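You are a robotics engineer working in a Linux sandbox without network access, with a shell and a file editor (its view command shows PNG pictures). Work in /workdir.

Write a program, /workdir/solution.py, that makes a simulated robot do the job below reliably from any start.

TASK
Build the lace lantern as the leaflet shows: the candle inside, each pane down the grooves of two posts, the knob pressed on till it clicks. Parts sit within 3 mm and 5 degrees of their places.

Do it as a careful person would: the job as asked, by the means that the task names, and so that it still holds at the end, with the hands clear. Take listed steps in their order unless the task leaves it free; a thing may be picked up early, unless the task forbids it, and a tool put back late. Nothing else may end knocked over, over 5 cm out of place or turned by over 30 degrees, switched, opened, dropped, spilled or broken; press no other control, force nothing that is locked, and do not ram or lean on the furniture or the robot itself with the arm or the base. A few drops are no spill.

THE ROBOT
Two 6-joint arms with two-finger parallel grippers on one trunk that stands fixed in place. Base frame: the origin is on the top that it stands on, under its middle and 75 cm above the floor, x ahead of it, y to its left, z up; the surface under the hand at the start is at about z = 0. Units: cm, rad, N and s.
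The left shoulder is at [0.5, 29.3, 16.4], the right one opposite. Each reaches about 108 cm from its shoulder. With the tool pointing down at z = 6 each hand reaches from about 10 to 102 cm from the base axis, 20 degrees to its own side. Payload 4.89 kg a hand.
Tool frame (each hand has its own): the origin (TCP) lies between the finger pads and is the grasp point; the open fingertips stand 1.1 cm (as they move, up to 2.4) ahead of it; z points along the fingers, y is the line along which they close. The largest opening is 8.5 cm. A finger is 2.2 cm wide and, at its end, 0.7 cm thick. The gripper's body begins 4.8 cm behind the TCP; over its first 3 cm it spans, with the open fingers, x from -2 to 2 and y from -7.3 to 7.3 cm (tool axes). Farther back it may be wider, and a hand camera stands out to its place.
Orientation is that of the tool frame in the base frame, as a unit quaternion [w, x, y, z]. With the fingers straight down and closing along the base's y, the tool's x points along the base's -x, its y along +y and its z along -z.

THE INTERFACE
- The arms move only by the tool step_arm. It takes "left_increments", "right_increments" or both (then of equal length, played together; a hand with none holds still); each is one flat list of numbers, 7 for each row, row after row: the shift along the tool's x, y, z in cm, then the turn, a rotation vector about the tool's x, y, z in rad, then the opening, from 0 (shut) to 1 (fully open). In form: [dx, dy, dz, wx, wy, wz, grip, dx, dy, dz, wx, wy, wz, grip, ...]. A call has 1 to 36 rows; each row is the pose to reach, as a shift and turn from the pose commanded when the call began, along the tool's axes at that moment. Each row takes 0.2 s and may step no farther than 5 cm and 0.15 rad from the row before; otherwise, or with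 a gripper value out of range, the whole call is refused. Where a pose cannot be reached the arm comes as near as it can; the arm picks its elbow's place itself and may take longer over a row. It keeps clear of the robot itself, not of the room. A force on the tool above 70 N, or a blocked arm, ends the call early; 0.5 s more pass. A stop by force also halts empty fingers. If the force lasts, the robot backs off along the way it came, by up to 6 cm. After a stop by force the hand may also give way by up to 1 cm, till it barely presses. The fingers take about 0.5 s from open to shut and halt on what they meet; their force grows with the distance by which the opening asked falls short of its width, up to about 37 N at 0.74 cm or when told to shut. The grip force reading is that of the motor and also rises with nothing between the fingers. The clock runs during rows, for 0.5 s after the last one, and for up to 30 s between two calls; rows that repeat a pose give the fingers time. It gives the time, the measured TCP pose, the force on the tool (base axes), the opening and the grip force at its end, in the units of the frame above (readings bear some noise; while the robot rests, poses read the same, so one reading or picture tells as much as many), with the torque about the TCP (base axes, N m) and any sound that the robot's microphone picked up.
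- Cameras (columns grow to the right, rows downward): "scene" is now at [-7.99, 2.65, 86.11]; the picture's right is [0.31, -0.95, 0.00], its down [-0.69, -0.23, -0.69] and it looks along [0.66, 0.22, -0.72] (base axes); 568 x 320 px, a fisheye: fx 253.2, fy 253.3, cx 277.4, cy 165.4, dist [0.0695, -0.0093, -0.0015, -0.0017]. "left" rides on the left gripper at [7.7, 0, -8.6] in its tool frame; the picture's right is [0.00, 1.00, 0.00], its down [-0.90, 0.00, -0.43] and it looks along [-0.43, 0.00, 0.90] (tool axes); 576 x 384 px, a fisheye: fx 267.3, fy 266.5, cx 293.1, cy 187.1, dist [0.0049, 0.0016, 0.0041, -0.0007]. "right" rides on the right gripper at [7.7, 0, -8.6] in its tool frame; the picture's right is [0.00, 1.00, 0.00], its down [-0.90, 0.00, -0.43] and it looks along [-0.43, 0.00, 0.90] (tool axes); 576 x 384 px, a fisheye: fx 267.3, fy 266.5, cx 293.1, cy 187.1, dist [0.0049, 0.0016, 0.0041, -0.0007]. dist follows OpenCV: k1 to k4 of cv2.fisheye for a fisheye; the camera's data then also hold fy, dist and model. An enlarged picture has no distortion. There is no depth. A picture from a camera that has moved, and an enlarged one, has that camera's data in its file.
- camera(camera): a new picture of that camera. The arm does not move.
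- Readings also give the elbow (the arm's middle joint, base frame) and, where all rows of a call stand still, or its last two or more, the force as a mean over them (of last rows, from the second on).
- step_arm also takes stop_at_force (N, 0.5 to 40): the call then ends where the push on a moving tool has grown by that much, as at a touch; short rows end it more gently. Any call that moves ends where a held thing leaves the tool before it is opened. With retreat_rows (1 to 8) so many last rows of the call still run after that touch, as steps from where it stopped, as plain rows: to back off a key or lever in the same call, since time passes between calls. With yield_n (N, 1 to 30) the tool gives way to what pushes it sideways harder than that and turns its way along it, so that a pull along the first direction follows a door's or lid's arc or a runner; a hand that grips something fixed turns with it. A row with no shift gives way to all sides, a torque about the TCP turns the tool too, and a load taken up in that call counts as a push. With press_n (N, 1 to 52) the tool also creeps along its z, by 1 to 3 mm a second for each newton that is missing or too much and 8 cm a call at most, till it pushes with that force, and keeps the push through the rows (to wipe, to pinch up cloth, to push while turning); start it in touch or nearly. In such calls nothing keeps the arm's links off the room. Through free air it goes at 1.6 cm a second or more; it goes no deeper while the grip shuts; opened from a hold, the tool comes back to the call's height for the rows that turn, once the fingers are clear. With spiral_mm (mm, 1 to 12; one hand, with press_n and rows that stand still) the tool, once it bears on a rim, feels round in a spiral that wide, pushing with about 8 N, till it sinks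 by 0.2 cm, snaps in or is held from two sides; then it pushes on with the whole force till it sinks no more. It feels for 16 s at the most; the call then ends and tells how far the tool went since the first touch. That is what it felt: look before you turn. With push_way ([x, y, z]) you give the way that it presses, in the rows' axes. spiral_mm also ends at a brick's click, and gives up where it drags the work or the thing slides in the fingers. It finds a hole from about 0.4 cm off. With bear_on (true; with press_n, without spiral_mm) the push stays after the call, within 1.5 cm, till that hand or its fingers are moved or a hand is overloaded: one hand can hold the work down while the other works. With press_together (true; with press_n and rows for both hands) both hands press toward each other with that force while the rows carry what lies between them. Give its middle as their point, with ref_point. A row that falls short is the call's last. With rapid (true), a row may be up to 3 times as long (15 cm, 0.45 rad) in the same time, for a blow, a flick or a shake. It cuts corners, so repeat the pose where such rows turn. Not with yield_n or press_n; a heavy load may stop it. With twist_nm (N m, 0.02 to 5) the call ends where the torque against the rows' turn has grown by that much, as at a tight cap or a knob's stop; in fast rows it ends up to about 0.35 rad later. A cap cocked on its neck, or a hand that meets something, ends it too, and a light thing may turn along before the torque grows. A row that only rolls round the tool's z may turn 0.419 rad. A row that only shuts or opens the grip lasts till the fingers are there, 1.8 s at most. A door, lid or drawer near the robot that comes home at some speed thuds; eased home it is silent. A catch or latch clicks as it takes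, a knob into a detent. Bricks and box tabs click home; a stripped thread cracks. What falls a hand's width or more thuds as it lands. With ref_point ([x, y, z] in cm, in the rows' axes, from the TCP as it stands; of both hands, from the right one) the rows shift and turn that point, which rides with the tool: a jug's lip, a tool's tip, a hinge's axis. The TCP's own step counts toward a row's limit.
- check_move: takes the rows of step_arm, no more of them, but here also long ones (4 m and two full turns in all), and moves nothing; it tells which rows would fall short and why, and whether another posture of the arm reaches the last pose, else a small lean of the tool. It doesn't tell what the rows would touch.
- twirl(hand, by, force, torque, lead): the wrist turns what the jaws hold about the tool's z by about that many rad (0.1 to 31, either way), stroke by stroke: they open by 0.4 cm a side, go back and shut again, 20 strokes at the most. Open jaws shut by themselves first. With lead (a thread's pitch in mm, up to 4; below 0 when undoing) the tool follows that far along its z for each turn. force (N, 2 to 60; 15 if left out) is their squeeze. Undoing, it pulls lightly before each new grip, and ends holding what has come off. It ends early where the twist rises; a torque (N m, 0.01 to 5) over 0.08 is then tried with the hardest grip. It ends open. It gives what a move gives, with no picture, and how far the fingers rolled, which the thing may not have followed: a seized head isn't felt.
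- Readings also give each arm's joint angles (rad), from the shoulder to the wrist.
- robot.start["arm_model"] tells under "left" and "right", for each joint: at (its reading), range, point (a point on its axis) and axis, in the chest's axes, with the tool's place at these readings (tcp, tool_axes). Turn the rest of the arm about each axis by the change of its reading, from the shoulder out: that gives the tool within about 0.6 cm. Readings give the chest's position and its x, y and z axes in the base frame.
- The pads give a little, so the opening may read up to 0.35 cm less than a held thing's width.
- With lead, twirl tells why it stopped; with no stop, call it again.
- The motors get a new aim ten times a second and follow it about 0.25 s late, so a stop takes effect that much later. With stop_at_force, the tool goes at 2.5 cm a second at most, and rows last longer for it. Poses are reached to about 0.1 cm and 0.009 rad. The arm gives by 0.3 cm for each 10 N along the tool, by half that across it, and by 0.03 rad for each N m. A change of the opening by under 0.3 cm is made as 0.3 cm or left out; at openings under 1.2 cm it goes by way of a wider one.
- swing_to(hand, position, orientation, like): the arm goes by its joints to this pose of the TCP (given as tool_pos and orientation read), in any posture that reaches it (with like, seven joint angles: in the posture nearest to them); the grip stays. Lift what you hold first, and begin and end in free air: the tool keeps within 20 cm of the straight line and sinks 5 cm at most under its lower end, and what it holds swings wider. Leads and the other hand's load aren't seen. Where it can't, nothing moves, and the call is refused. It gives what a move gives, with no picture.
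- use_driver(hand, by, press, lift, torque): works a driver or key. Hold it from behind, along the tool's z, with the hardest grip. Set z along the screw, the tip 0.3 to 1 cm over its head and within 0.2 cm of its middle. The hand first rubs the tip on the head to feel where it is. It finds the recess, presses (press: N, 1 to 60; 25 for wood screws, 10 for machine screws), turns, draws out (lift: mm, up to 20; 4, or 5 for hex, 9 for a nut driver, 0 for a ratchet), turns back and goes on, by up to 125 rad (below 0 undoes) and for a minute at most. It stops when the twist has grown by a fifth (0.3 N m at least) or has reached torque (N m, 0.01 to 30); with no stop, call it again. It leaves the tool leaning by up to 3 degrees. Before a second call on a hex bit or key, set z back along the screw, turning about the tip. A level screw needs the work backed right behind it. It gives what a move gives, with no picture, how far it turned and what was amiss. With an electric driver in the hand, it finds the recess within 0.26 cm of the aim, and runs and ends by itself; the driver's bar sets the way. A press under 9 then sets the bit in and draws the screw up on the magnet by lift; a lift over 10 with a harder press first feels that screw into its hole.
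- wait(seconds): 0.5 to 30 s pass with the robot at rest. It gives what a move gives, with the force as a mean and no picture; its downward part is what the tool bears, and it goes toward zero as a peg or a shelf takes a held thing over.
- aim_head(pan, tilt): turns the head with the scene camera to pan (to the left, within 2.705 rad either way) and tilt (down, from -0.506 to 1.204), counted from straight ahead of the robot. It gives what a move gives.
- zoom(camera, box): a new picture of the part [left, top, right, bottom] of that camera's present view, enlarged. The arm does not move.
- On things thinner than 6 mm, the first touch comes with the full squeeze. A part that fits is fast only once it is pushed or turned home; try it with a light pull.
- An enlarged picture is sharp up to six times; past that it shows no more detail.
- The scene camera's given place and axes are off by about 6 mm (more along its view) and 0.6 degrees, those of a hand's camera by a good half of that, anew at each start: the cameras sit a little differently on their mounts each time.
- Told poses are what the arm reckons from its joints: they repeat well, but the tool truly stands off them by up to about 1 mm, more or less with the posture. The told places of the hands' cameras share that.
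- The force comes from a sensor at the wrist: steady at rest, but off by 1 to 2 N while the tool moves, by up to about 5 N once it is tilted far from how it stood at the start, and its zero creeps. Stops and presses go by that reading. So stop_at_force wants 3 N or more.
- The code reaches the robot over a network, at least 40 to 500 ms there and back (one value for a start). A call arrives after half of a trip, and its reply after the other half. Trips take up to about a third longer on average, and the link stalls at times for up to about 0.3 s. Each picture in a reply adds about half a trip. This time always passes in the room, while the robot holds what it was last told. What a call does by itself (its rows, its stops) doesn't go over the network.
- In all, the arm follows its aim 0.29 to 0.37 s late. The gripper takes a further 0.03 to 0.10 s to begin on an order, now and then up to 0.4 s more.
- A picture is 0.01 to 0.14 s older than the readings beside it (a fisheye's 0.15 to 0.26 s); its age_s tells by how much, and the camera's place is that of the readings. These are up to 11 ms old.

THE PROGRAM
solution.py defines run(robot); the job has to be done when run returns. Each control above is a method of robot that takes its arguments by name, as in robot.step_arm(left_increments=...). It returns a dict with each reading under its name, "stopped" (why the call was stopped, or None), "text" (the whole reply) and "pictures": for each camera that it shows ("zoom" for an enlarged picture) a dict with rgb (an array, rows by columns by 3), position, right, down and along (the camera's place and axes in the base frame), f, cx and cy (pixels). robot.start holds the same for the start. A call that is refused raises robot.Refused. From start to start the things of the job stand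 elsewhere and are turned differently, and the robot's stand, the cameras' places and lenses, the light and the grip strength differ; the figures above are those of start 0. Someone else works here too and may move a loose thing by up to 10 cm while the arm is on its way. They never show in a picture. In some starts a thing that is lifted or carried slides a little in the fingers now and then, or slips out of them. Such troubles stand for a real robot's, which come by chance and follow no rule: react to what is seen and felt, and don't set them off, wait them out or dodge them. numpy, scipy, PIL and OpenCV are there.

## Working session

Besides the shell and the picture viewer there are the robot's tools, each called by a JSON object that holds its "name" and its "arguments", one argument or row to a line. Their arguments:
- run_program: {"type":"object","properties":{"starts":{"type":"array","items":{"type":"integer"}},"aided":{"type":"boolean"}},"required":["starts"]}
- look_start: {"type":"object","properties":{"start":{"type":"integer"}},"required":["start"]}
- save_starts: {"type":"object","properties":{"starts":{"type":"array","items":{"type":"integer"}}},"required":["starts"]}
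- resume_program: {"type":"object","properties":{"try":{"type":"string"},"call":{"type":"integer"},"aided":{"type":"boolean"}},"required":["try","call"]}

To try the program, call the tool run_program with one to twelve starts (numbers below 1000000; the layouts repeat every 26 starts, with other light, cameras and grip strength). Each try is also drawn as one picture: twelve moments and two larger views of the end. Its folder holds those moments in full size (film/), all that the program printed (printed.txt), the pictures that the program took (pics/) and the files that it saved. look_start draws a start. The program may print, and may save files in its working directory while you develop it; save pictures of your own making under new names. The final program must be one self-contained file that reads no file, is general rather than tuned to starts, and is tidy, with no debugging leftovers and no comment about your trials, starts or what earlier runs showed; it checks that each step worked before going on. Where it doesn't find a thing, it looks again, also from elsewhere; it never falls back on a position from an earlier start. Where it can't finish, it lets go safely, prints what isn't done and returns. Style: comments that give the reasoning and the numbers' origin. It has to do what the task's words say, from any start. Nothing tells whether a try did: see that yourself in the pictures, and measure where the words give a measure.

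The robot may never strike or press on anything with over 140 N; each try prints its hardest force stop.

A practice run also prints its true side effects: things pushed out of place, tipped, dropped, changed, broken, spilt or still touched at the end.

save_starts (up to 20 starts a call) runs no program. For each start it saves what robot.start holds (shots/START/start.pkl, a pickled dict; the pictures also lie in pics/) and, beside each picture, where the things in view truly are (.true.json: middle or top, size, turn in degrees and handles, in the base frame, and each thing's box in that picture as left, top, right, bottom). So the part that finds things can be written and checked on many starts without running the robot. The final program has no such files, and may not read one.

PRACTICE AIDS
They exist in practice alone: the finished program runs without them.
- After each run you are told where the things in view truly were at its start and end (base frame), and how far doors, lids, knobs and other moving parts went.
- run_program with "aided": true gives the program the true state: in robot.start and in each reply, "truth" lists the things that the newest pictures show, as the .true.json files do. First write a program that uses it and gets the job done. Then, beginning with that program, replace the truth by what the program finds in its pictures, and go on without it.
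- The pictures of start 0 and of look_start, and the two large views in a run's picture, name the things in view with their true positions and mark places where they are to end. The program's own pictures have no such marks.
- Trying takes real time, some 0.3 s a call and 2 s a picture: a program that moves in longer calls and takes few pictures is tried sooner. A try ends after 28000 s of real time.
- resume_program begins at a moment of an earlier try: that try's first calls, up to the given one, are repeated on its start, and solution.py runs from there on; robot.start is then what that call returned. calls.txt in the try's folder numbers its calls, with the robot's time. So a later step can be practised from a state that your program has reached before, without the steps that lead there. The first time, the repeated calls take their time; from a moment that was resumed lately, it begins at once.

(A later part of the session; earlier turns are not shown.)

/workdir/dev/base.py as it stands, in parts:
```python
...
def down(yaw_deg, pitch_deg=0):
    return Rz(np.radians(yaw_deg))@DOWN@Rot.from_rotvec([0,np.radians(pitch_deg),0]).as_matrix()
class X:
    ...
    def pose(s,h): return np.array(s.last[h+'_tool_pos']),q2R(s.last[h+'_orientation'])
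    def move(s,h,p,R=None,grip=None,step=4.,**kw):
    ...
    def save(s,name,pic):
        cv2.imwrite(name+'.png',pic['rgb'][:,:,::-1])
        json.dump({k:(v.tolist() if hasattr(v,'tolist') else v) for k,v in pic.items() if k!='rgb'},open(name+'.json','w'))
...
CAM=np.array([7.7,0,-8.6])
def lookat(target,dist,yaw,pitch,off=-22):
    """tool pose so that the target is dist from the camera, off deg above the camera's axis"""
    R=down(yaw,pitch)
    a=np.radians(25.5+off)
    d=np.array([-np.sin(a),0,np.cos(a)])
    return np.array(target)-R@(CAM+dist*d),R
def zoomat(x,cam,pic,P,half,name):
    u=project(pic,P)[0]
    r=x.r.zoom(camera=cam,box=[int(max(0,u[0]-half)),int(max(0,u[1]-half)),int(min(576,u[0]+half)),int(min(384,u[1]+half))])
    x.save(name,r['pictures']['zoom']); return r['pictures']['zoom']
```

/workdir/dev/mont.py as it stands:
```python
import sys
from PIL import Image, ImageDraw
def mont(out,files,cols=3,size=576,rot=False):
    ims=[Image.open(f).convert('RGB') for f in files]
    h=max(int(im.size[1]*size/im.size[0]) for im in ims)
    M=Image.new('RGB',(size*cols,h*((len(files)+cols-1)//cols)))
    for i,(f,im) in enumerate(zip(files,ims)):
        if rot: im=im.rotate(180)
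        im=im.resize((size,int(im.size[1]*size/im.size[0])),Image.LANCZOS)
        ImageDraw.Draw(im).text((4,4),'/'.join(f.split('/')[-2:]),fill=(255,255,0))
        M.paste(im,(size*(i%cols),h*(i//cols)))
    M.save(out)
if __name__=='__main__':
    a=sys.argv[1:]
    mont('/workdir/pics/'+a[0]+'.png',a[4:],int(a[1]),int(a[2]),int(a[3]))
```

View /workdir/pics/a.png

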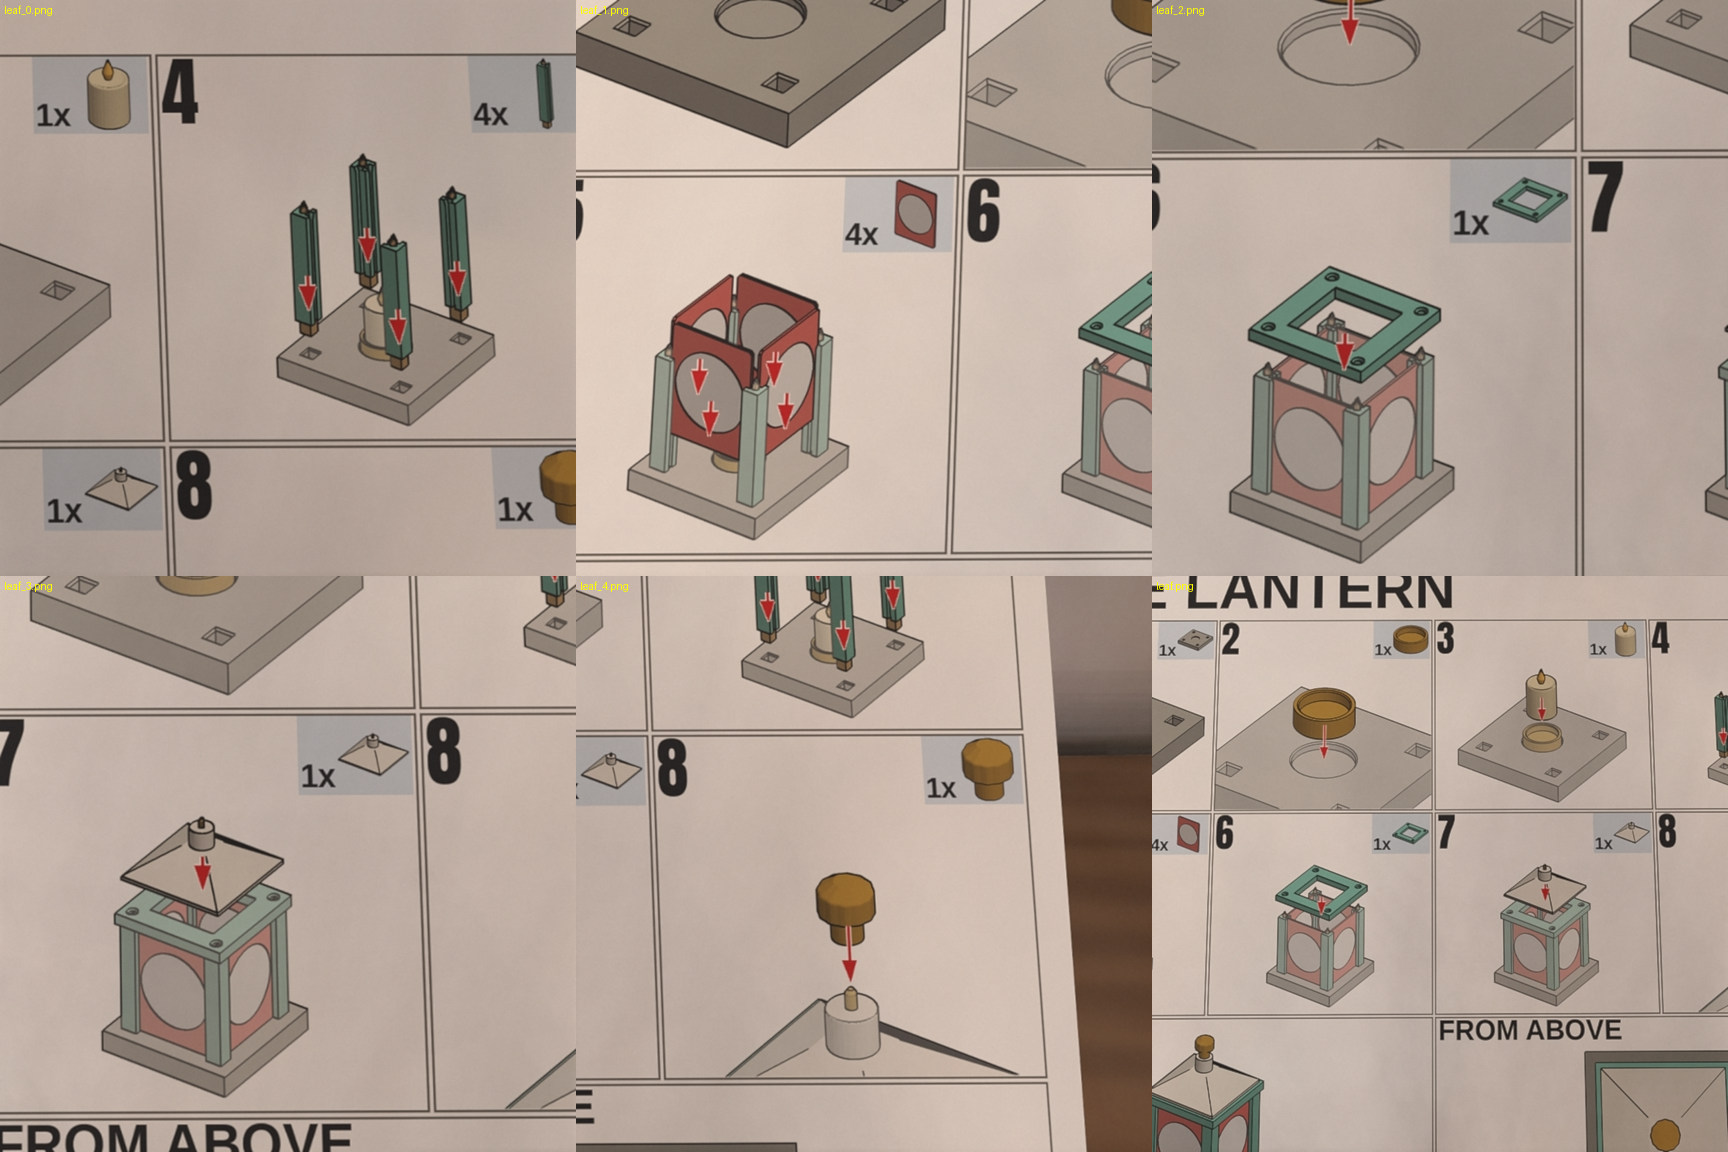

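View /workdir/pics/b.png

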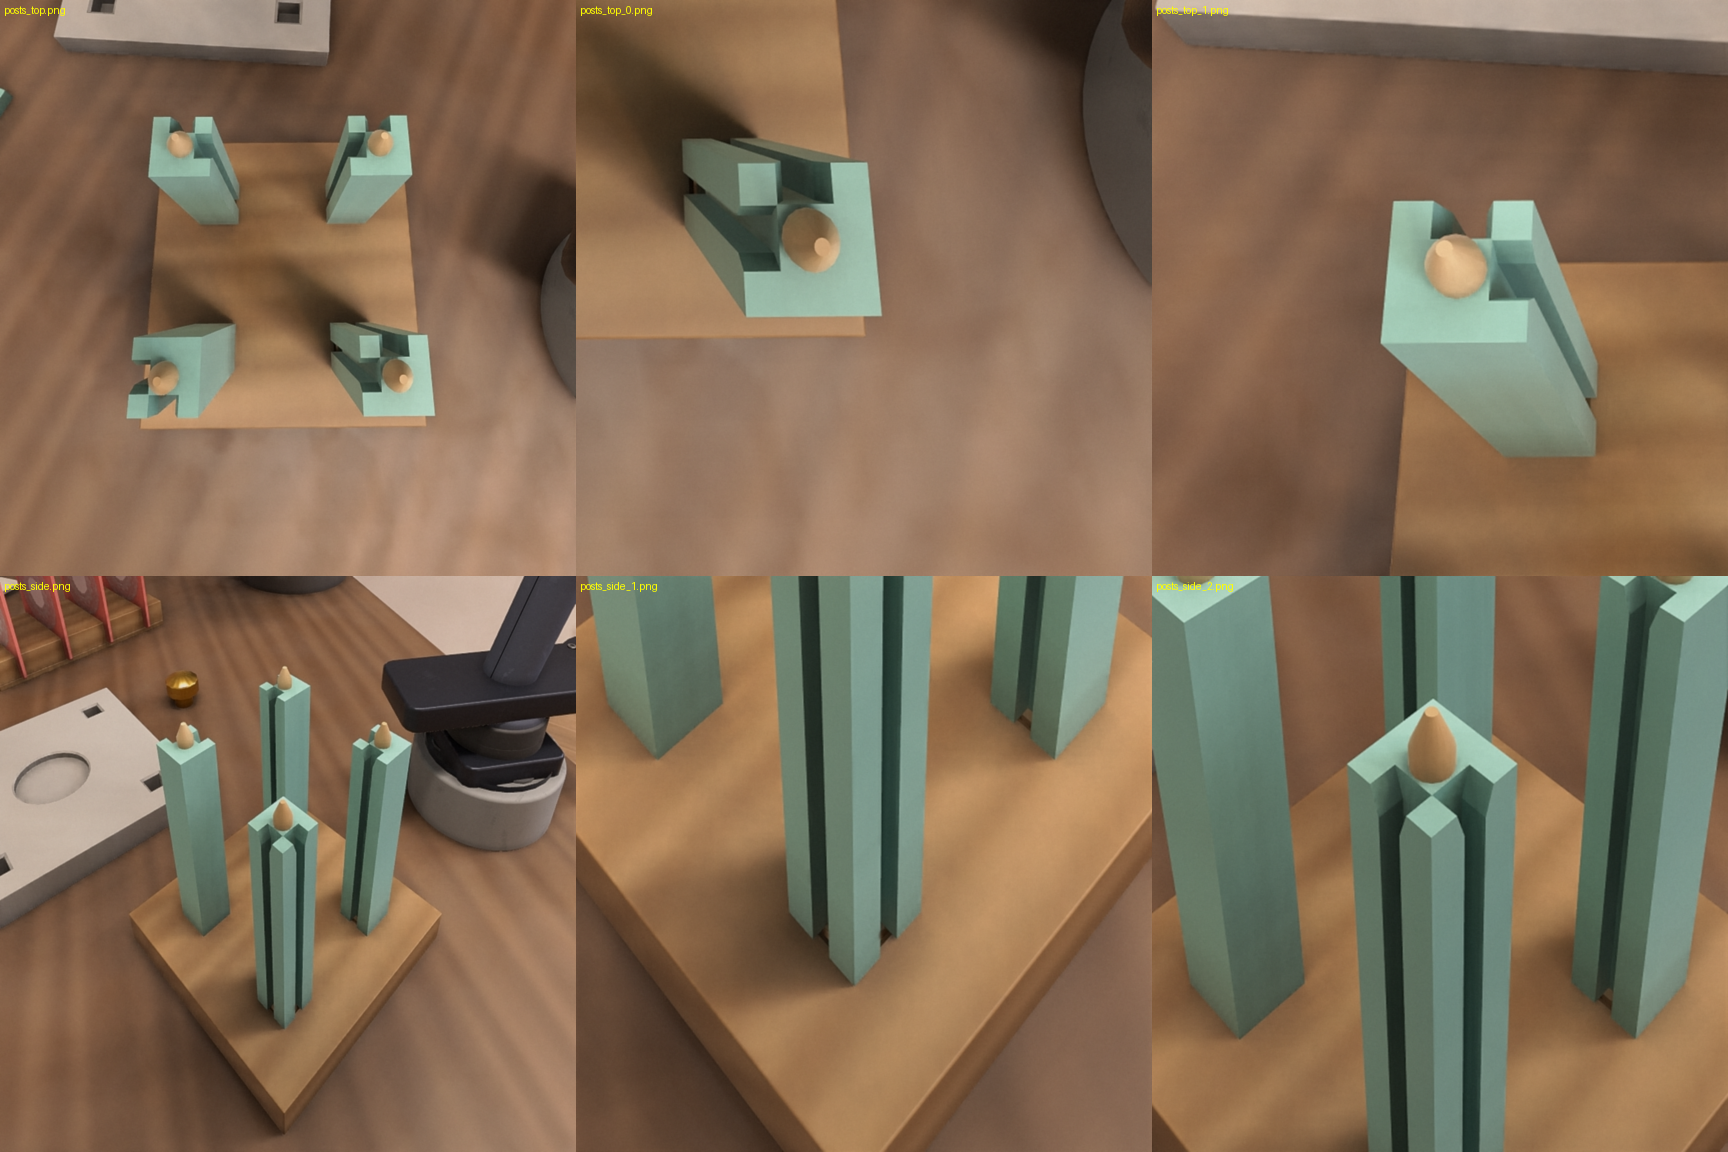

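View /workdir/pics/c.png

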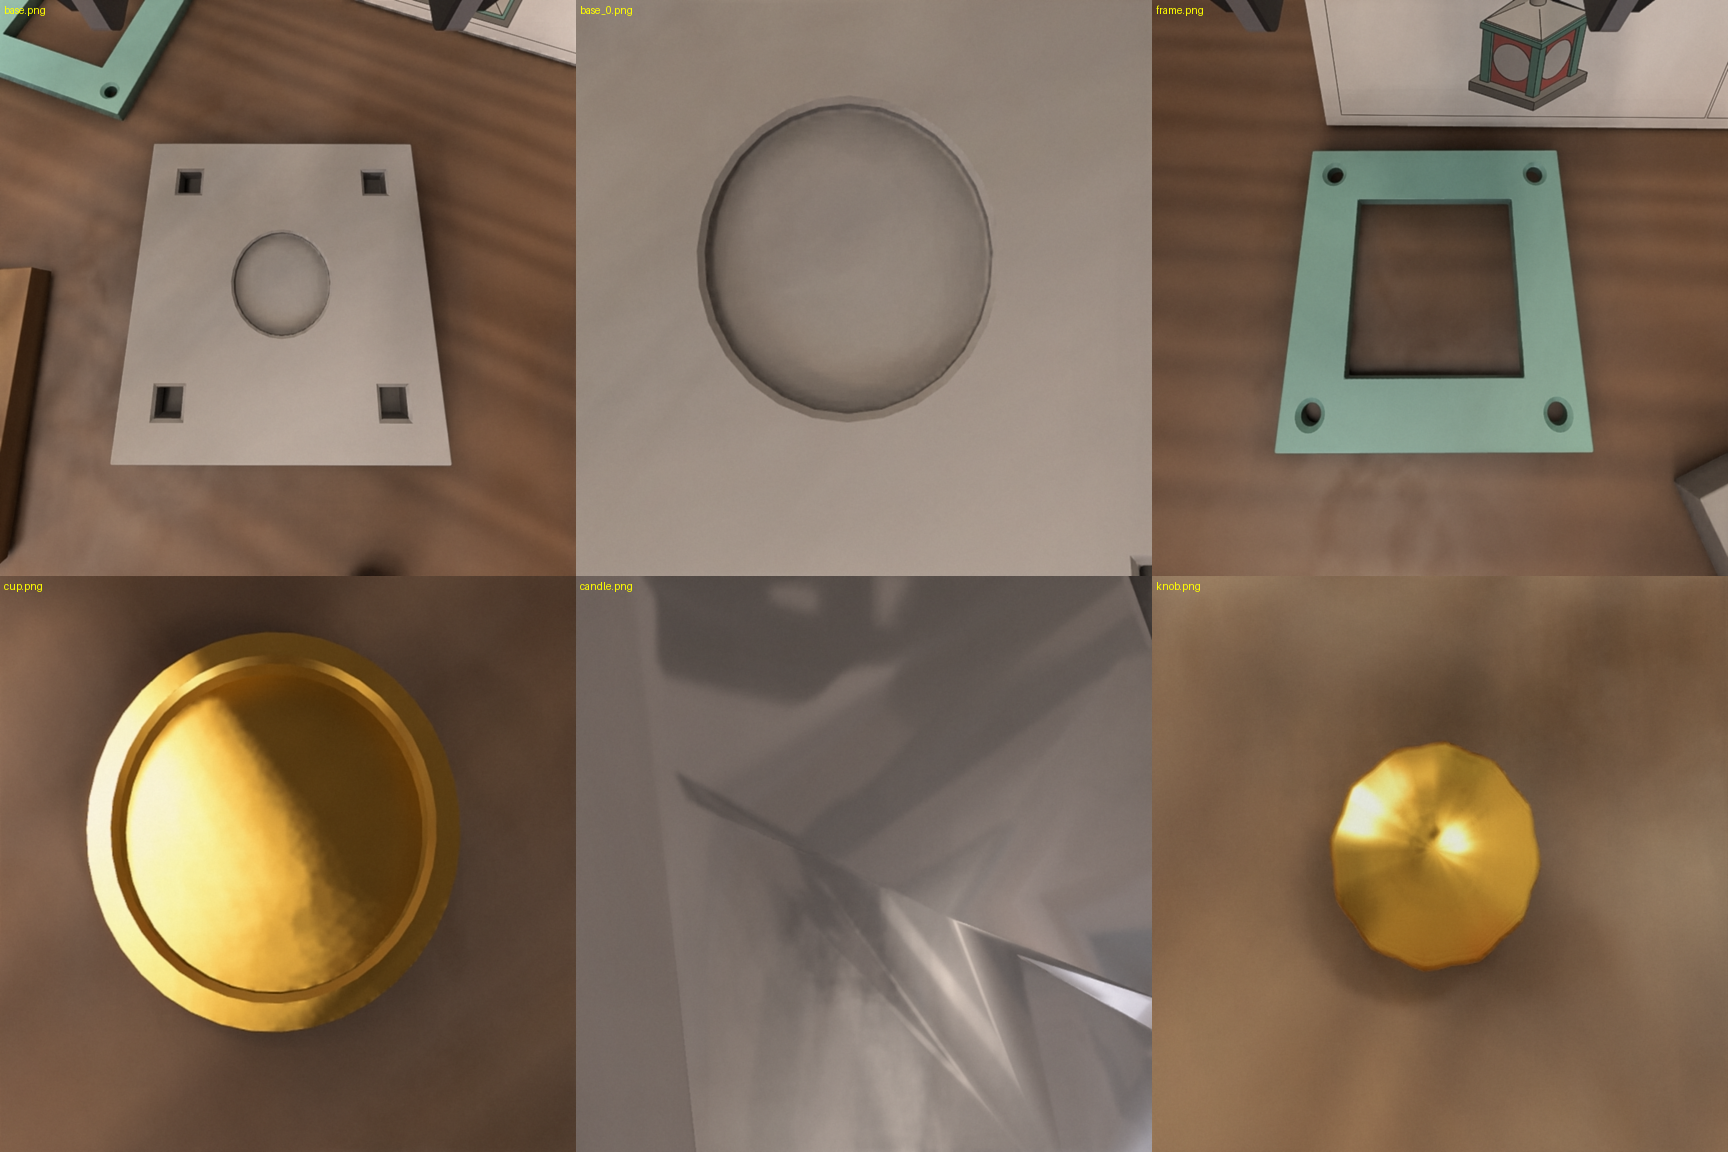

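View /workdir/pics/d.png

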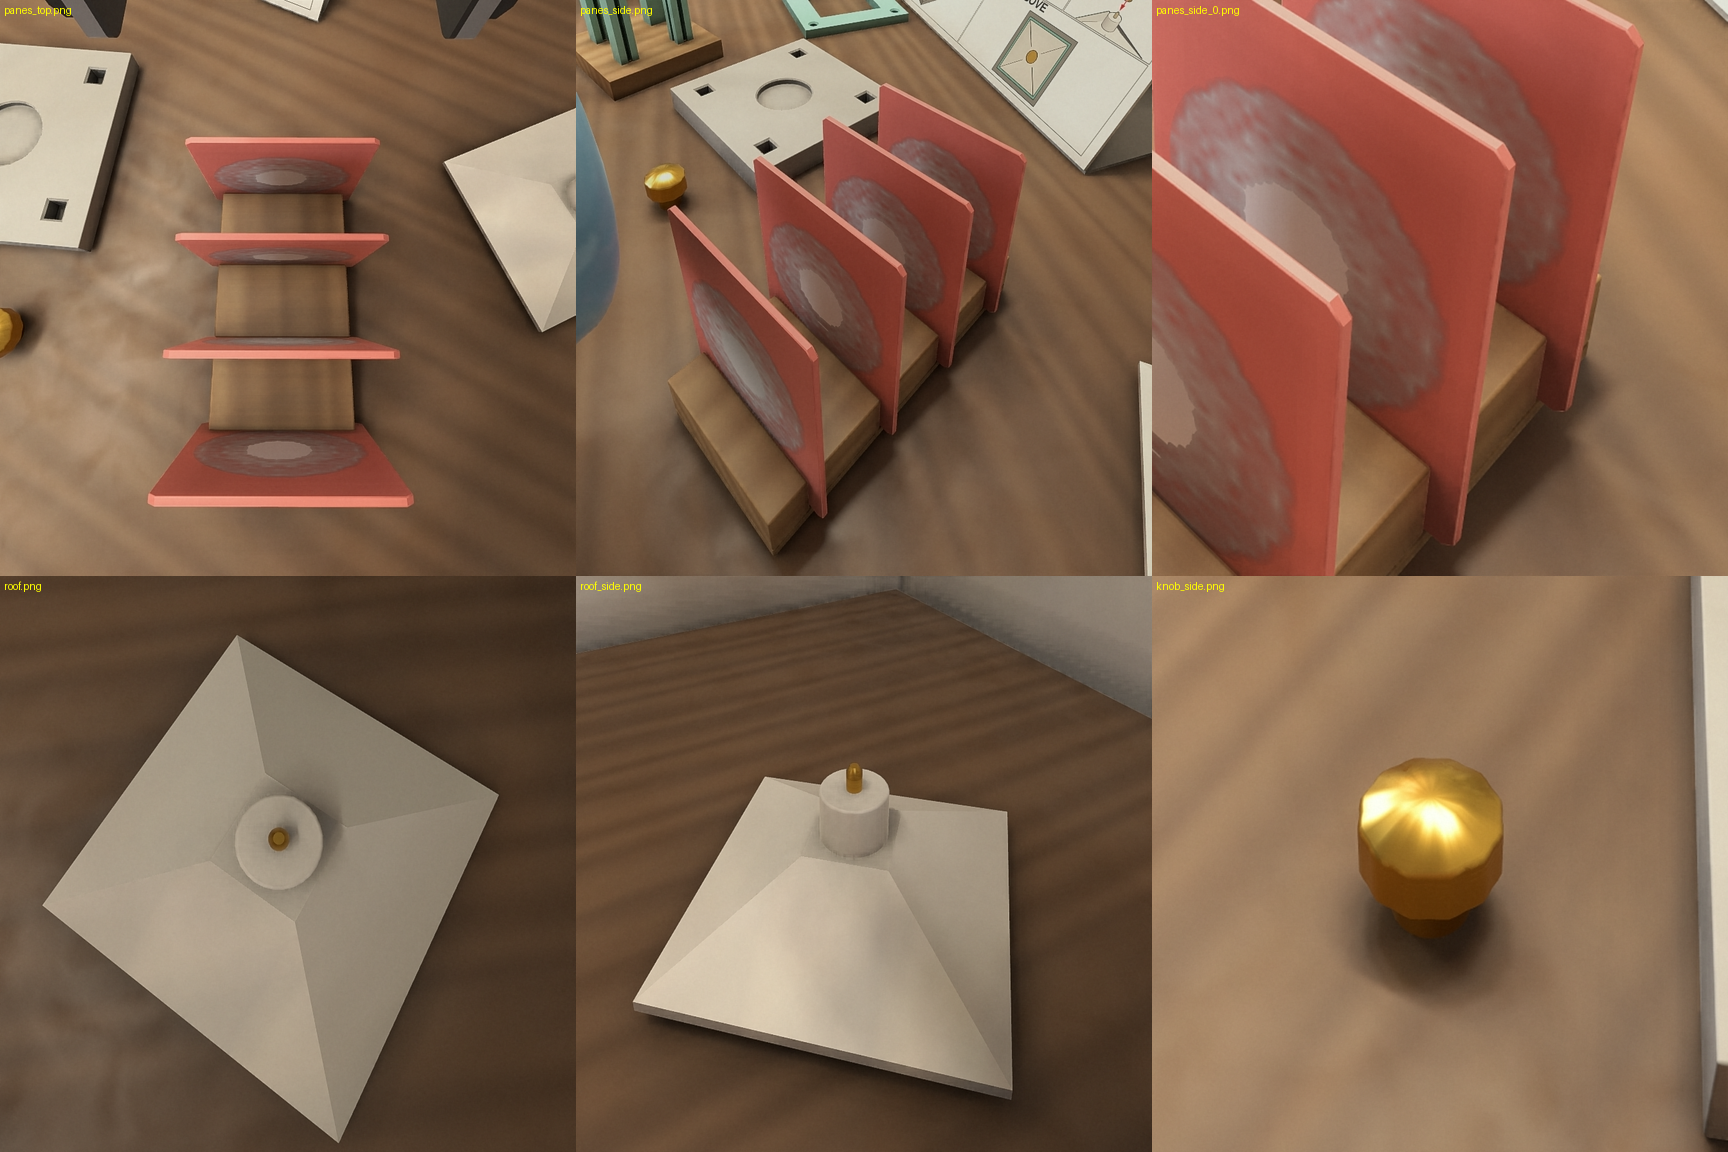

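```bash
cd /workdir; cat dev/base.py > solution.py; cat >> solution.py <<'EOF'
def run(robot):
    x=X(robot)
    print([m for m in dir(robot) if not m.startswith('_')])
    def chk(h,poses,show=False):
        p0,R0=x.pose(h); rows=[]
        for p,R in poses:
            rows+=list(R0.T@(np.array(p,float)-p0))+list(Rot.from_matrix(R0.T@R).as_rotvec())+[1.]
        try:
            r=robot.check_move(**{h+'_increments':[float(v) for v in rows]})
        except robot.Refused as e:
            print('REF',e); return
        if show: print({k:v for k,v in r.items()})
        return r['text']
    x.move('right',[45,-50,35])
    x.move('left',[35,20,30])
    print(chk('left',[([30,20,20],down(0))],True))
    print(chk('left',[([12,28,25],down(-60)),([12,28,3],down(-60))],True))
    for P in [(12.3,28.4),(8,28),(16,37),(1,24),(-8,20),(7,22),(3,15),(9,4),(8,8),(7,-5)]:
        az=np.degrees(np.arctan2(P[1]-42,P[0]-6))
        for dy,pit in [(0,0),(90,0),(180,0),(-90,0),(0,25),(180,-25),(0,45)]:
            yaw=(az+dy+180)%360-180
            R=down(yaw,pit)
            p=np.array([*P,3.])
            print(P,round(yaw),dy,pit,chk('left',[(p-R[:,2]*15,R),(p,R)]).replace('\n',' '))
    x.move('left',[10,75,40],down(60))
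    print(x.last['text'])
    for P in [(12.3,28.4),(8,28),(16,37),(1,24),(7,22),(3,15),(9,4),(8,8),(7,-5)]:
        for yaw in [0,90]:
            R=down(yaw); p=np.array([*P,3.])
            print('R',P,yaw,chk('right',[([30,0,30],R),(p-R[:,2]*15,R),(p,R)]).replace('\n',' '))
    robot.aim_head(pan=0,tilt=1.2); robot.camera(camera='scene')
    robot.aim_head(pan=2.7,tilt=0.7); robot.camera(camera='scene')
    robot.aim_head(pan=1.5,tilt=0.7); robot.camera(camera='scene')
    robot.aim_head(pan=-1.5,tilt=0.7); robot.camera(camera='scene')
    robot.aim_head(pan=-2.7,tilt=0.7); robot.camera(camera='scene')
EOF
```

```text
(no output)
```

{"name": "run_program", "arguments": {
  "starts": [0]
}}

```text
start 0: the program ran to its end; ended at 60 s after 103 calls; force stops 0; side effects: none; picture: runs/006_start0/film.png
truly, at the start (base frame, cm): lantern base middle [30.0, -4.9, 1.1], turned -59.0 degrees; candle cup middle [21.5, 34.7, 0.9], turned -117.0 degrees; flameless candle middle [12.3, 28.4, 3.2], turned 175.0 degrees; corner post middle [11.4, 8.7, 8.0], turned -55.0 degrees; lace pane middle [27.3, -31.8, 6.6], turned -54.0 degrees; corner post middle [16.3, 12.2, 8.0], turned 35.0 degrees; lace pane middle [30.9, -29.2, 6.6], turned -54.0 degrees; corner post middle [14.8, 3.8, 8.0], turned -55.0 degrees; lace pane middle [34.6, -26.5, 6.6], turned -54.0 degrees; corner post middle [19.7, 7.2, 8.0], turned -145.0 degrees; lace pane middle [38.2, -23.9, 6.6], turned -54.0 degrees; top frame middle [38.2, 16.6, 0.6], turned -79.0 degrees; lantern roof middle [49.1, -40.3, 3.5], turned -32.0 degrees; roof knob middle [20.9, -14.7, 1.6], turned -156.0 degrees; leaflet middle [58.4, 5.2, 13.3], turned -80.0 degrees; pane rack middle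 [32.8, -27.8, 1.5], turned -54.0 degrees
truly, at the end (base frame, cm): lantern base middle [30.0, -4.9, 1.1], turned -59.0 degrees; candle cup middle [21.5, 34.7, 0.9], turned -117.0 degrees; flameless candle middle [12.3, 28.4, 3.2], turned 175.0 degrees; lace pane middle [27.3, -31.8, 6.6], turned -54.0 degrees; corner post middle [16.3, 12.2, 8.0], turned 35.0 degrees; lace pane middle [30.9, -29.2, 6.6], turned -54.0 degrees; corner post middle [14.8, 3.8, 8.0], turned -55.0 degrees; lace pane middle [34.6, -26.5, 6.6], turned -54.0 degrees; corner post middle [19.7, 7.2, 8.0], turned -145.0 degrees; lace pane middle [38.2, -23.9, 6.6], turned -54.0 degrees; top frame middle [38.2, 16.6, 0.6], turned -79.0 degrees; lantern roof middle [49.1, -40.3, 3.5], turned -32.0 degrees; roof knob middle [20.9, -14.7, 1.6], turned -156.0 degrees; pane rack middle [32.8, -27.8, 1.5], turned -54.0 degrees; pink spool middle [25.9, 64.1, 1.1], turned -79.0 degrees
.0 rad; no clear posture reaches the last pose from here)
R (12.3, 28.4) 90 right hand would fall short: row 2, 3 (row 2: the arm would meet the other arm; short by 14.6 cm and 0.0 rad; another posture of the arm reaches the last pose)
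R (8, 28) 0 right hand would fall short: row 2, 3 (row 2: the arm would meet the other arm; short by 16.7 cm and 0.0 rad; no clear posture reaches the last pose from here)
R (8, 28) 90 right hand would fall short: row 2, 3 (row 2: the arm would meet the other arm; short by 16.7 cm and 0.0 rad; another posture of the arm reaches the last pose)
R (16, 37) 0 right hand would fall short: row 2, 3 (row 2: the arm would meet the other arm; short by 22.7 cm and 0.0 rad; no clear posture reaches the last pose from here)
R (16, 37) 90 right hand would fall short: row 2, 3 (row 2: the arm would meet the other arm; short by 22.7 cm and 0.0 rad; no clear posture reaches the last pose from here)
R (1, 24) 0 right hand would fall short: row 2 (row 2: the arm would meet the other arm; short by 12.3 cm and 0.0 rad; another posture of the arm reaches the last pose)
R (1, 24) 90 right hand would fall short: row 2 (row 2: the arm would meet the other arm; short by 12.3 cm and 0.0 rad; another posture of the arm reaches the last pose)
R (7, 22) 0 right hand would fall short: row 2 (row 2: the arm would meet the other arm; short by 9.1 cm and 0.0 rad; another posture of the arm reaches the last pose)
R (7, 22) 90 right hand would fall short: row 2 (row 2: the arm would meet the other arm; short by 9.1 cm and 0.0 rad; another posture of the arm reaches the last pose)
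R (3, 15) 0 right hand would fall short: row 3 (row 3: the arm would meet the robot's body; short by 2.4 cm and 0.0 rad; no clear posture reaches the last pose from here; it does with the tool turned by [-0.262, 0.0, 0.0] rad about the base axes)
R (3, 15) 90 right hand would fall short: row 3 (row 3: the arm would meet the robot's body; short by 2.4 cm and 0.0 rad; another posture of the arm reaches the last pose)
R (9, 4) 0 every row is in reach
R (9, 4) 90 right hand would fall short: row 3 (row 3: the arm would meet the robot's body; short by 3.0 cm and 0.0 rad; no clear posture reaches the last pose from here)
R (8, 8) 0 every row is in reach
R (8, 8) 90 every row is in reach
R (7, -5) 0 every row is in reach
R (7, -5) 90 right hand would fall short: row 3 (row 3: the arm would meet the robot's body; short by 3.1 cm and 0.0 rad; no clear posture reaches the last pose from here)
```

```bash
cd /workdir/runs/006_start0; sed -e 's/hand would fall short//; s/the arm would meet/MEET/; s/no clear posture reaches the last pose from here/NOPOST/; s/another posture of the arm reaches the last pose/OTHER/; s/every row is in reach/OK/; s/it does with the tool turned by/lean/; s/ rad about the base axes//' printed.txt | cut -c1-330 | head -95; ls pics; python3 ../../dev/mont.py a 3 568 0 $(ls pics/*scene.png)
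```

```text
['Refused', 'start']
{'stopped': None, 'text': 'OK', 'every row is in reach': '', 'pictures': {}}
OK
{'stopped': None, 'text': "left : row 1, 2 (row 1: MEET the robot's body; short by 0.3 cm and 0.017 rad; NOPOST; lean [0.454, 0.262, 0.0])", 'left hand would fall short': "row 1, 2 (row 1: the arm would meet the robot's body; short by 0.3 cm and 0.017 rad; no clear posture reaches the last pose from here; it does with the tool t
left : row 1, 2 (row 1: MEET the robot's body; short by 0.3 cm and 0.017 rad; NOPOST; lean [0.454, 0.262, 0.0])
(12.3, 28.4) -65 0 0 left : row 1, 2 (row 1: MEET the robot's body; short by 4.8 cm and 0.192 rad; NOPOST; lean [0.471, 0.227, 0.0])
(12.3, 28.4) 25 90 0 left : row 1, 2 (row 1: MEET the robot's body; short by 3.5 cm and 0.052 rad; NOPOST)
(12.3, 28.4) 115 180 0 left : row 1, 2 (row 1: MEET the robot's body; short by 5.8 cm and 0.419 rad; NOPOST; lean [0.227, -0.471, 0.0])
(12.3, 28.4) -155 -90 0 left : row 1, 2 (row 1: MEET the robot's body; short by 5.5 cm and 0.559 rad; NOPOST)
(12.3, 28.4) -65 0 25 OK
(12.3, 28.4) 115 180 -25 OK
(12.3, 28.4) -65 0 45 OK
(8, 28) -82 0 0 left : row 1, 2 (row 1: MEET the robot's body; short by 7.5 cm and 0.349 rad; NOPOST; lean [0.524, 0.07, 0.0])
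(8, 28) 8 90 0 left : row 1, 2 (row 1: MEET the robot's body; short by 5.3 cm and 0.017 rad; NOPOST)
(8, 28) 98 180 0 left : row 1, 2 (row 1: MEET the robot's body; short by 8.4 cm and 0.471 rad; NOPOST; lean [0.209, -0.157, 0.0])
(8, 28) -172 -90 0 left : row 1, 2 (row 1: MEET the robot's body; short by 8.2 cm and 0.803 rad; NOPOST)
(8, 28) -82 0 25 OK
(8, 28) 98 180 -25 OK
(8, 28) -82 0 45 OK
(16, 37) -27 0 0 left : row 1, 2 (row 1: MEET the robot's body; short by 7.3 cm and 0.122 rad; NOPOST)
(16, 37) 63 90 0 left : row 1, 2 (row 1: MEET the robot's body; short by 6.6 cm and 0.262 rad; NOPOST)
(16, 37) 153 180 0 left : row 1, 2 (row 1: MEET the robot's body; short by 8.4 cm and 0.803 rad; NOPOST; lean [0.227, 0.471, 0.0])
(16, 37) -117 -90 0 left : row 1, 2 (row 1: MEET the robot's body; short by 8.4 cm and 0.593 rad; NOPOST)
(16, 37) -27 0 25 left : row 2 (row 2: MEET the robot's body; short by 8.4 cm and 0.0 rad; NOPOST; lean [-0.07, 0.244, 0.087])
(16, 37) 153 180 -25 left : row 2 (row 2: MEET the robot's body; short by 8.4 cm and 0.0 rad; NOPOST; lean [-0.07, 0.244, 0.087])
(16, 37) -27 0 45 OK
(1, 24) -106 0 0 left : row 1, 2 (row 1: MEET the robot's body; short by 4.8 cm and 0.244 rad; NOPOST; lean [0.227, 0.122, 0.0])
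(1, 24) -16 90 0 left : row 2 (row 2: MEET the robot's body; short by 12.4 cm and 0.0 rad; NOPOST; lean [0.227, 0.122, 0.0])
(1, 24) 74 180 0 left : row 1, 2 (row 1: MEET the robot's body; short by 7.9 cm and 0.279 rad; OTHER)
(1, 24) 164 -90 0 left : row 1, 2 (row 1: joint 6 at its end (1 is at the shoulder); short by 6.6 cm and 0.524 rad; NOPOST; lean [0.244, -0.07, 0.0])
(1, 24) -106 0 25 OK
(1, 24) 74 180 -25 OK
(1, 24) -106 0 45 left : row 1, 2 (row 1: MEET the robot's body; short by 5.1 cm and 0.244 rad; NOPOST; lean [0.052, 0.175, 0.192])
(-8, 20) -122 0 0 OK
(-8, 20) -32 90 0 OK
(-8, 20) 58 180 0 OK
(-8, 20) 148 -90 0 left : row 1, 2 (row 1: joint 6 at its end (1 is at the shoulder); short by 10.6 cm and 0.611 rad; OTHER)
(-8, 20) -122 0 25 OK
(-8, 20) 58 180 -25 OK
(-8, 20) -122 0 45 left : row 1, 2 (row 1: MEET the robot's body; short by 16.7 cm and 0.716 rad; OTHER)
(7, 22) -87 0 0 left : row 2 (row 2: MEET the robot's body; short by 4.0 cm and 0.0 rad; NOPOST; lean [0.175, 0.192, 0.0])
(7, 22) 3 90 0 left : row 2 (row 2: MEET the robot's body; short by 4.0 cm and 0.0 rad; NOPOST; lean [0.175, 0.192, 0.0])
(7, 22) 93 180 0 left : row 2 (row 2: MEET the robot's body; short by 4.0 cm and 0.0 rad; NOPOST; lean [0.017, -0.262, 0.0])
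(7, 22) -177 -90 0 left : row 2 (row 2: MEET the robot's body; short by 4.0 cm and 0.0 rad; NOPOST; lean [0.262, 0.017, 0.0])
(7, 22) -87 0 25 OK
(7, 22) 93 180 -25 OK
(7, 22) -87 0 45 OK
(3, 15) -96 0 0 OK
(3, 15) -6 90 0 OK
(3, 15) 84 180 0 OK
(3, 15) 174 -90 0 left : row 1, 2 (row 1: joint 6 at its end (1 is at the shoulder); short by 9.1 cm and 0.785 rad; OTHER)
(3, 15) -96 0 25 OK
(3, 15) 84 180 -25 left : row 2 (row 2: MEET the robot's body; short by 11.8 cm and 0.0 rad; NOPOST; lean [-0.209, -0.14, -0.07])
(3, 15) -96 0 45 left : row 1, 2 (row 1: MEET the robot's body; short by 5.5 cm and 0.244 rad; NOPOST; lean [0.017, 0.192, 0.192])
(9, 4) -85 0 0 left : row 2 (row 2: MEET the robot's body; short by 3.3 cm and 0.0 rad; NOPOST)
(9, 4) 5 90 0 OK
(9, 4) 95 180 0 left : row 2 (row 2: MEET the robot's body; short by 3.3 cm and 0.0 rad; NOPOST)
(9, 4) -175 -90 0 OK
(9, 4) -85 0 25 left : row 2 (row 2: MEET the robot's body; short by 5.2 cm and 0.0 rad; NOPOST)
(9, 4) 95 180 -25 left : row 2 (row 2: MEET the robot's body; short by 5.0 cm and 0.0 rad; NOPOST)
(9, 4) -85 0 45 left : row 1, 2 (row 1: MEET the other arm; short by 4.0 cm and 0.175 rad; NOPOST)
(8, 8) -87 0 0 OK
(8, 8) 3 90 0 OK
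(8, 8) 93 180 0 OK
(8, 8) -177 -90 0 OK
(8, 8) -87 0 25 OK
(8, 8) 93 180 -25 OK
(8, 8) -87 0 45 left : row 1, 2 (row 1: MEET the other arm; short by 2.5 cm and 0.105 rad; NOPOST; lean [-0.192, 0.122, 0.14])
(7, -5) -89 0 0 left : row 2 (row 2: MEET the robot's body; short by 3.2 cm and 0.0 rad; NOPOST)
(7, -5) 1 90 0 OK
(7, -5) 91 180 0 left : row 2 (row 2: MEET the robot's body; short by 3.2 cm and 0.0 rad; NOPOST)
(7, -5) -179 -90 0 OK
(7, -5) -89 0 25 left : row 1, 2 (row 1: MEET the other arm; short by 4.5 cm and 0.157 rad; NOPOST)
(7, -5) 91 180 -25 left : row 1, 2 (row 1: MEET the other arm; short by 5.4 cm and 0.209 rad; NOPOST)
(7, -5) -89 0 45 left : row 1, 2 (row 1: MEET the other arm; short by 10.3 cm and 0.367 rad; NOPOST)
clock: 37.2
left_tool_pos: [9.97, 75.05, 40.28]
left_orientation: [0.0, -0.501, 0.866, 0.001]
left_contact_force: [0.2, 0.0, 0.0]
left_moment: [0.01, 0.04, 0.01]
left_width: 8.52
left_gripper_force: 0.1
left_joint angles: [-1.866, -0.428, 0.0, 1.758, 1.332, 1.571, -0.817]
left_elbow: [11.8, 25.31, 55.11]
right_tool_pos: [44.99, -50.0, 34.98]
right_orientation: [0.0, -0.001, 1.0, 0.0]
right_contact_force: [0.5, 0.5, -0.5]
right_moment: [-0.07, 0.07, -0.01]
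right_width: 8.52
right_gripper_force: 0.1
right_joint angles: [-0.546, -0.278, 0.0, 1.799, 1.522, 1.571, -0.546]
right_elbow: [-3.61, -35.29, 57.3]
left joints allow a turn about the tool's z of: [2.094, -3.84]
chest position: [0.0, 0.02, 16.4]
chest axes: [[1.0, 0.0001, 0.0], [-0.0001, 1.0, 0.0], [0.0, 0.0, 1.0]]
000_left.json
000_left.png
000_right.json
000_right.png
000_scene.json
000_scene.png
103_scene.json
103_scene.png
105_scene.json
105_scene.png
107_scene.json
107_scene.png
109_scene.json
109_scene.png
111_scene.json
111_scene.png
```

View /workdir/pics/a.png

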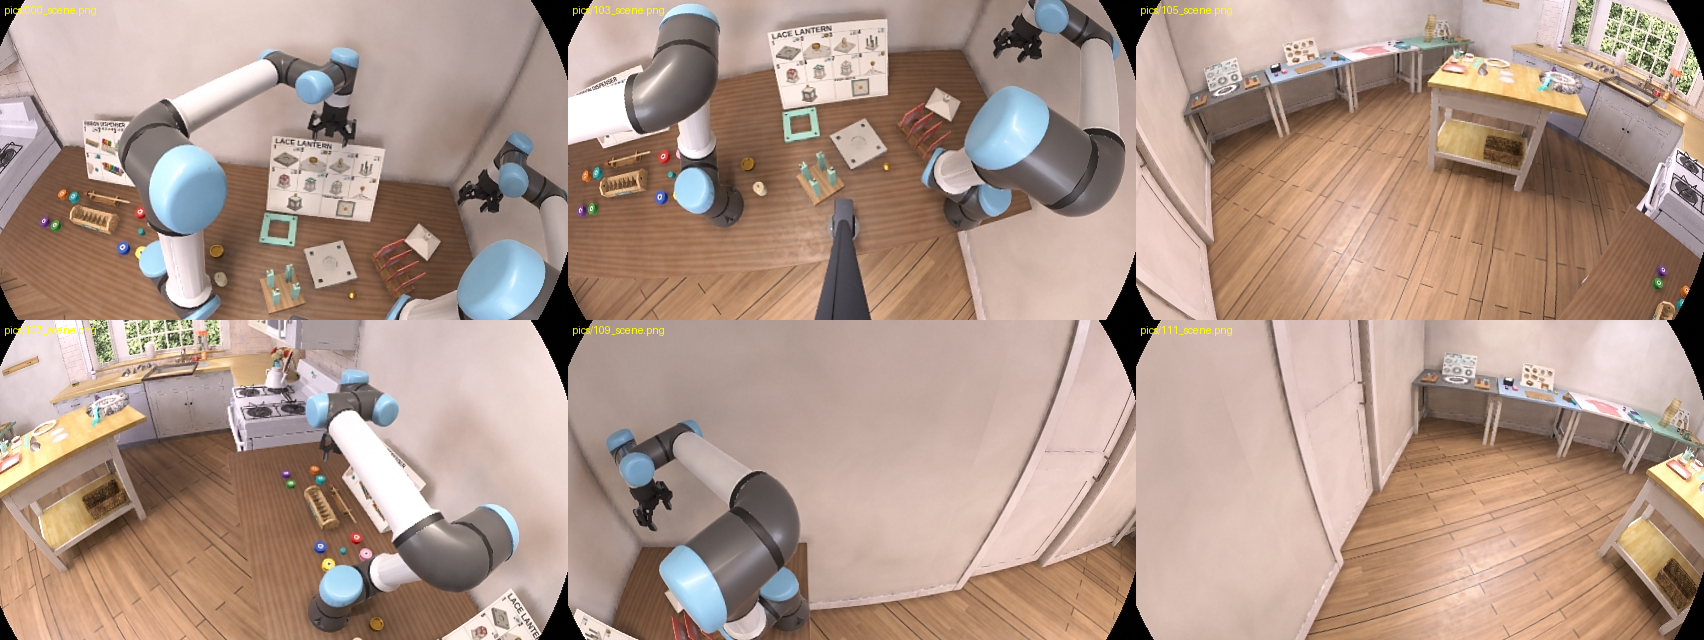

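```bash
cd /workdir; cat dev/base.py > solution.py; cat >> solution.py <<'EOF'
def run(robot):
    x=X(robot)
    log={}
    def snap(h,name,t,half):
        r=x.last=robot.wait(seconds=0.5)
        pic=dict(robot.start['pictures'][h])
        p,R=x.pose(h)
        pic['position']=p+R@CAM; pic['right']=R@[0,1,0]; pic['down']=R@[-.9024,0,-.431]; pic['along']=R@[-.431,0,.9024]
        z=zoomat(x,h,pic,t,half,name)
        log[name]={k:v for k,v in r.items() if k.startswith(h)}
    def goto(h,p,R,safe=30):
        p0,R0=x.pose(h)
        if safe: x.move(h,[p0[0],p0[1],max(p0[2],safe)]); x.move(h,[p[0],p[1],max(p[2],safe)],R)
        x.move(h,p,R)
        pm,Rm=x.pose(h); print('err',np.round(pm-p,3),np.round(Rot.from_matrix(Rm@R.T).as_rotvec(),4))
    def view(h,name,t,dist,yaw,pitch,half,off=-15,safe=30):
        p,R=lookat(t,dist,yaw,pitch,off); goto(h,p,R,safe); snap(h,name,t,half)
    B=np.array([30,-4.9,2.2])
    x.move('right',[45,-50,35])
    x.move('left',[45,6,36])
    for z in (16,32):
        for yaw in (-150,-90,-30,30,90):
            goto('left',[30,-4.9,z],down(yaw),0 if yaw>-150 else 30)
            snap('left',f'base_{z}_{yaw}',B,125 if z==16 else 75)
        x.move('left',[30,-4.9,32],down(-30))
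    snap('left','base_wide',B,190); x.save('base_native',robot.camera(camera='left')['pictures']['left'])
    view('left','base_t1',B,30,-30,-35,90)
    view('left','base_t2',B,30,60,-35,90)
    view('left','frame1',[38.2,16.6,1.2],24,11,0,110)
    view('left','frame2',[38.2,16.6,1.2],28,-20,-35,90)
    view('left','cup1',[21.5,34.7,1.7],20,-30,0,48)
    view('left','cup2',[21.5,34.7,1.],26,100,-45,48)
    view('left','candle1',[12.3,28.4,3.2],30,110,-35,48)
    x.move('left',[30,15,32],down(0))
    for i,yaw in enumerate((-100,-55,-10,35)):
        view('left',f'posts{i}',[15.5,8,14],17,yaw,0,90)
    view('left','posts4',[15.5,8,8],30,-100,-35,80)
    view('left','knob1',[20.9,-14.7,1.6],22,-30,0,48)
    view('left','knob2',[20.9,-14.7,1.6],26,-120,-50,48)
    view('left','panes1',[32.8,-27.8,12.5],22,-54,0,125)
    view('left','panes2',[32.8,-27.8,8],32,-80,-35,90)
    x.move('left',[35,10,35],down(0)); x.move('left',[35,35,35],down(0))
    for z in (16,32):
        for yaw in (150,90,30,-30,-90):
            goto('right',[30,-4.9,z],down(yaw),0 if yaw<150 else 30)
            snap('right',f'rbase_{z}_{yaw}',B,125 if z==16 else 75)
        x.move('right',[30,-4.9,32],down(30))
    view('right','rroof1',[49.1,-40.3,4],22,0,0,100)
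    view('right','rroof2',[49.1,-40.3,3.5],25,-20,-45,90)
    view('right','rroof3',[49.1,-40.3,3.5],25,-20,-60,90,off=-5)
    x.move('right',[45,-45,30],down(0))
    for g in (1,.6,.35,.2,0.04,0):
        x.move('right',[45,-45,30],down(0),grip=g); x.last=robot.wait(seconds=1)
        print(g,x.last['right_width']); x.save(f'grip{g}',robot.camera(camera='right')['pictures']['right'])
    json.dump(log,open('log.json','w'))
EOF
```

```text
(no output)
```

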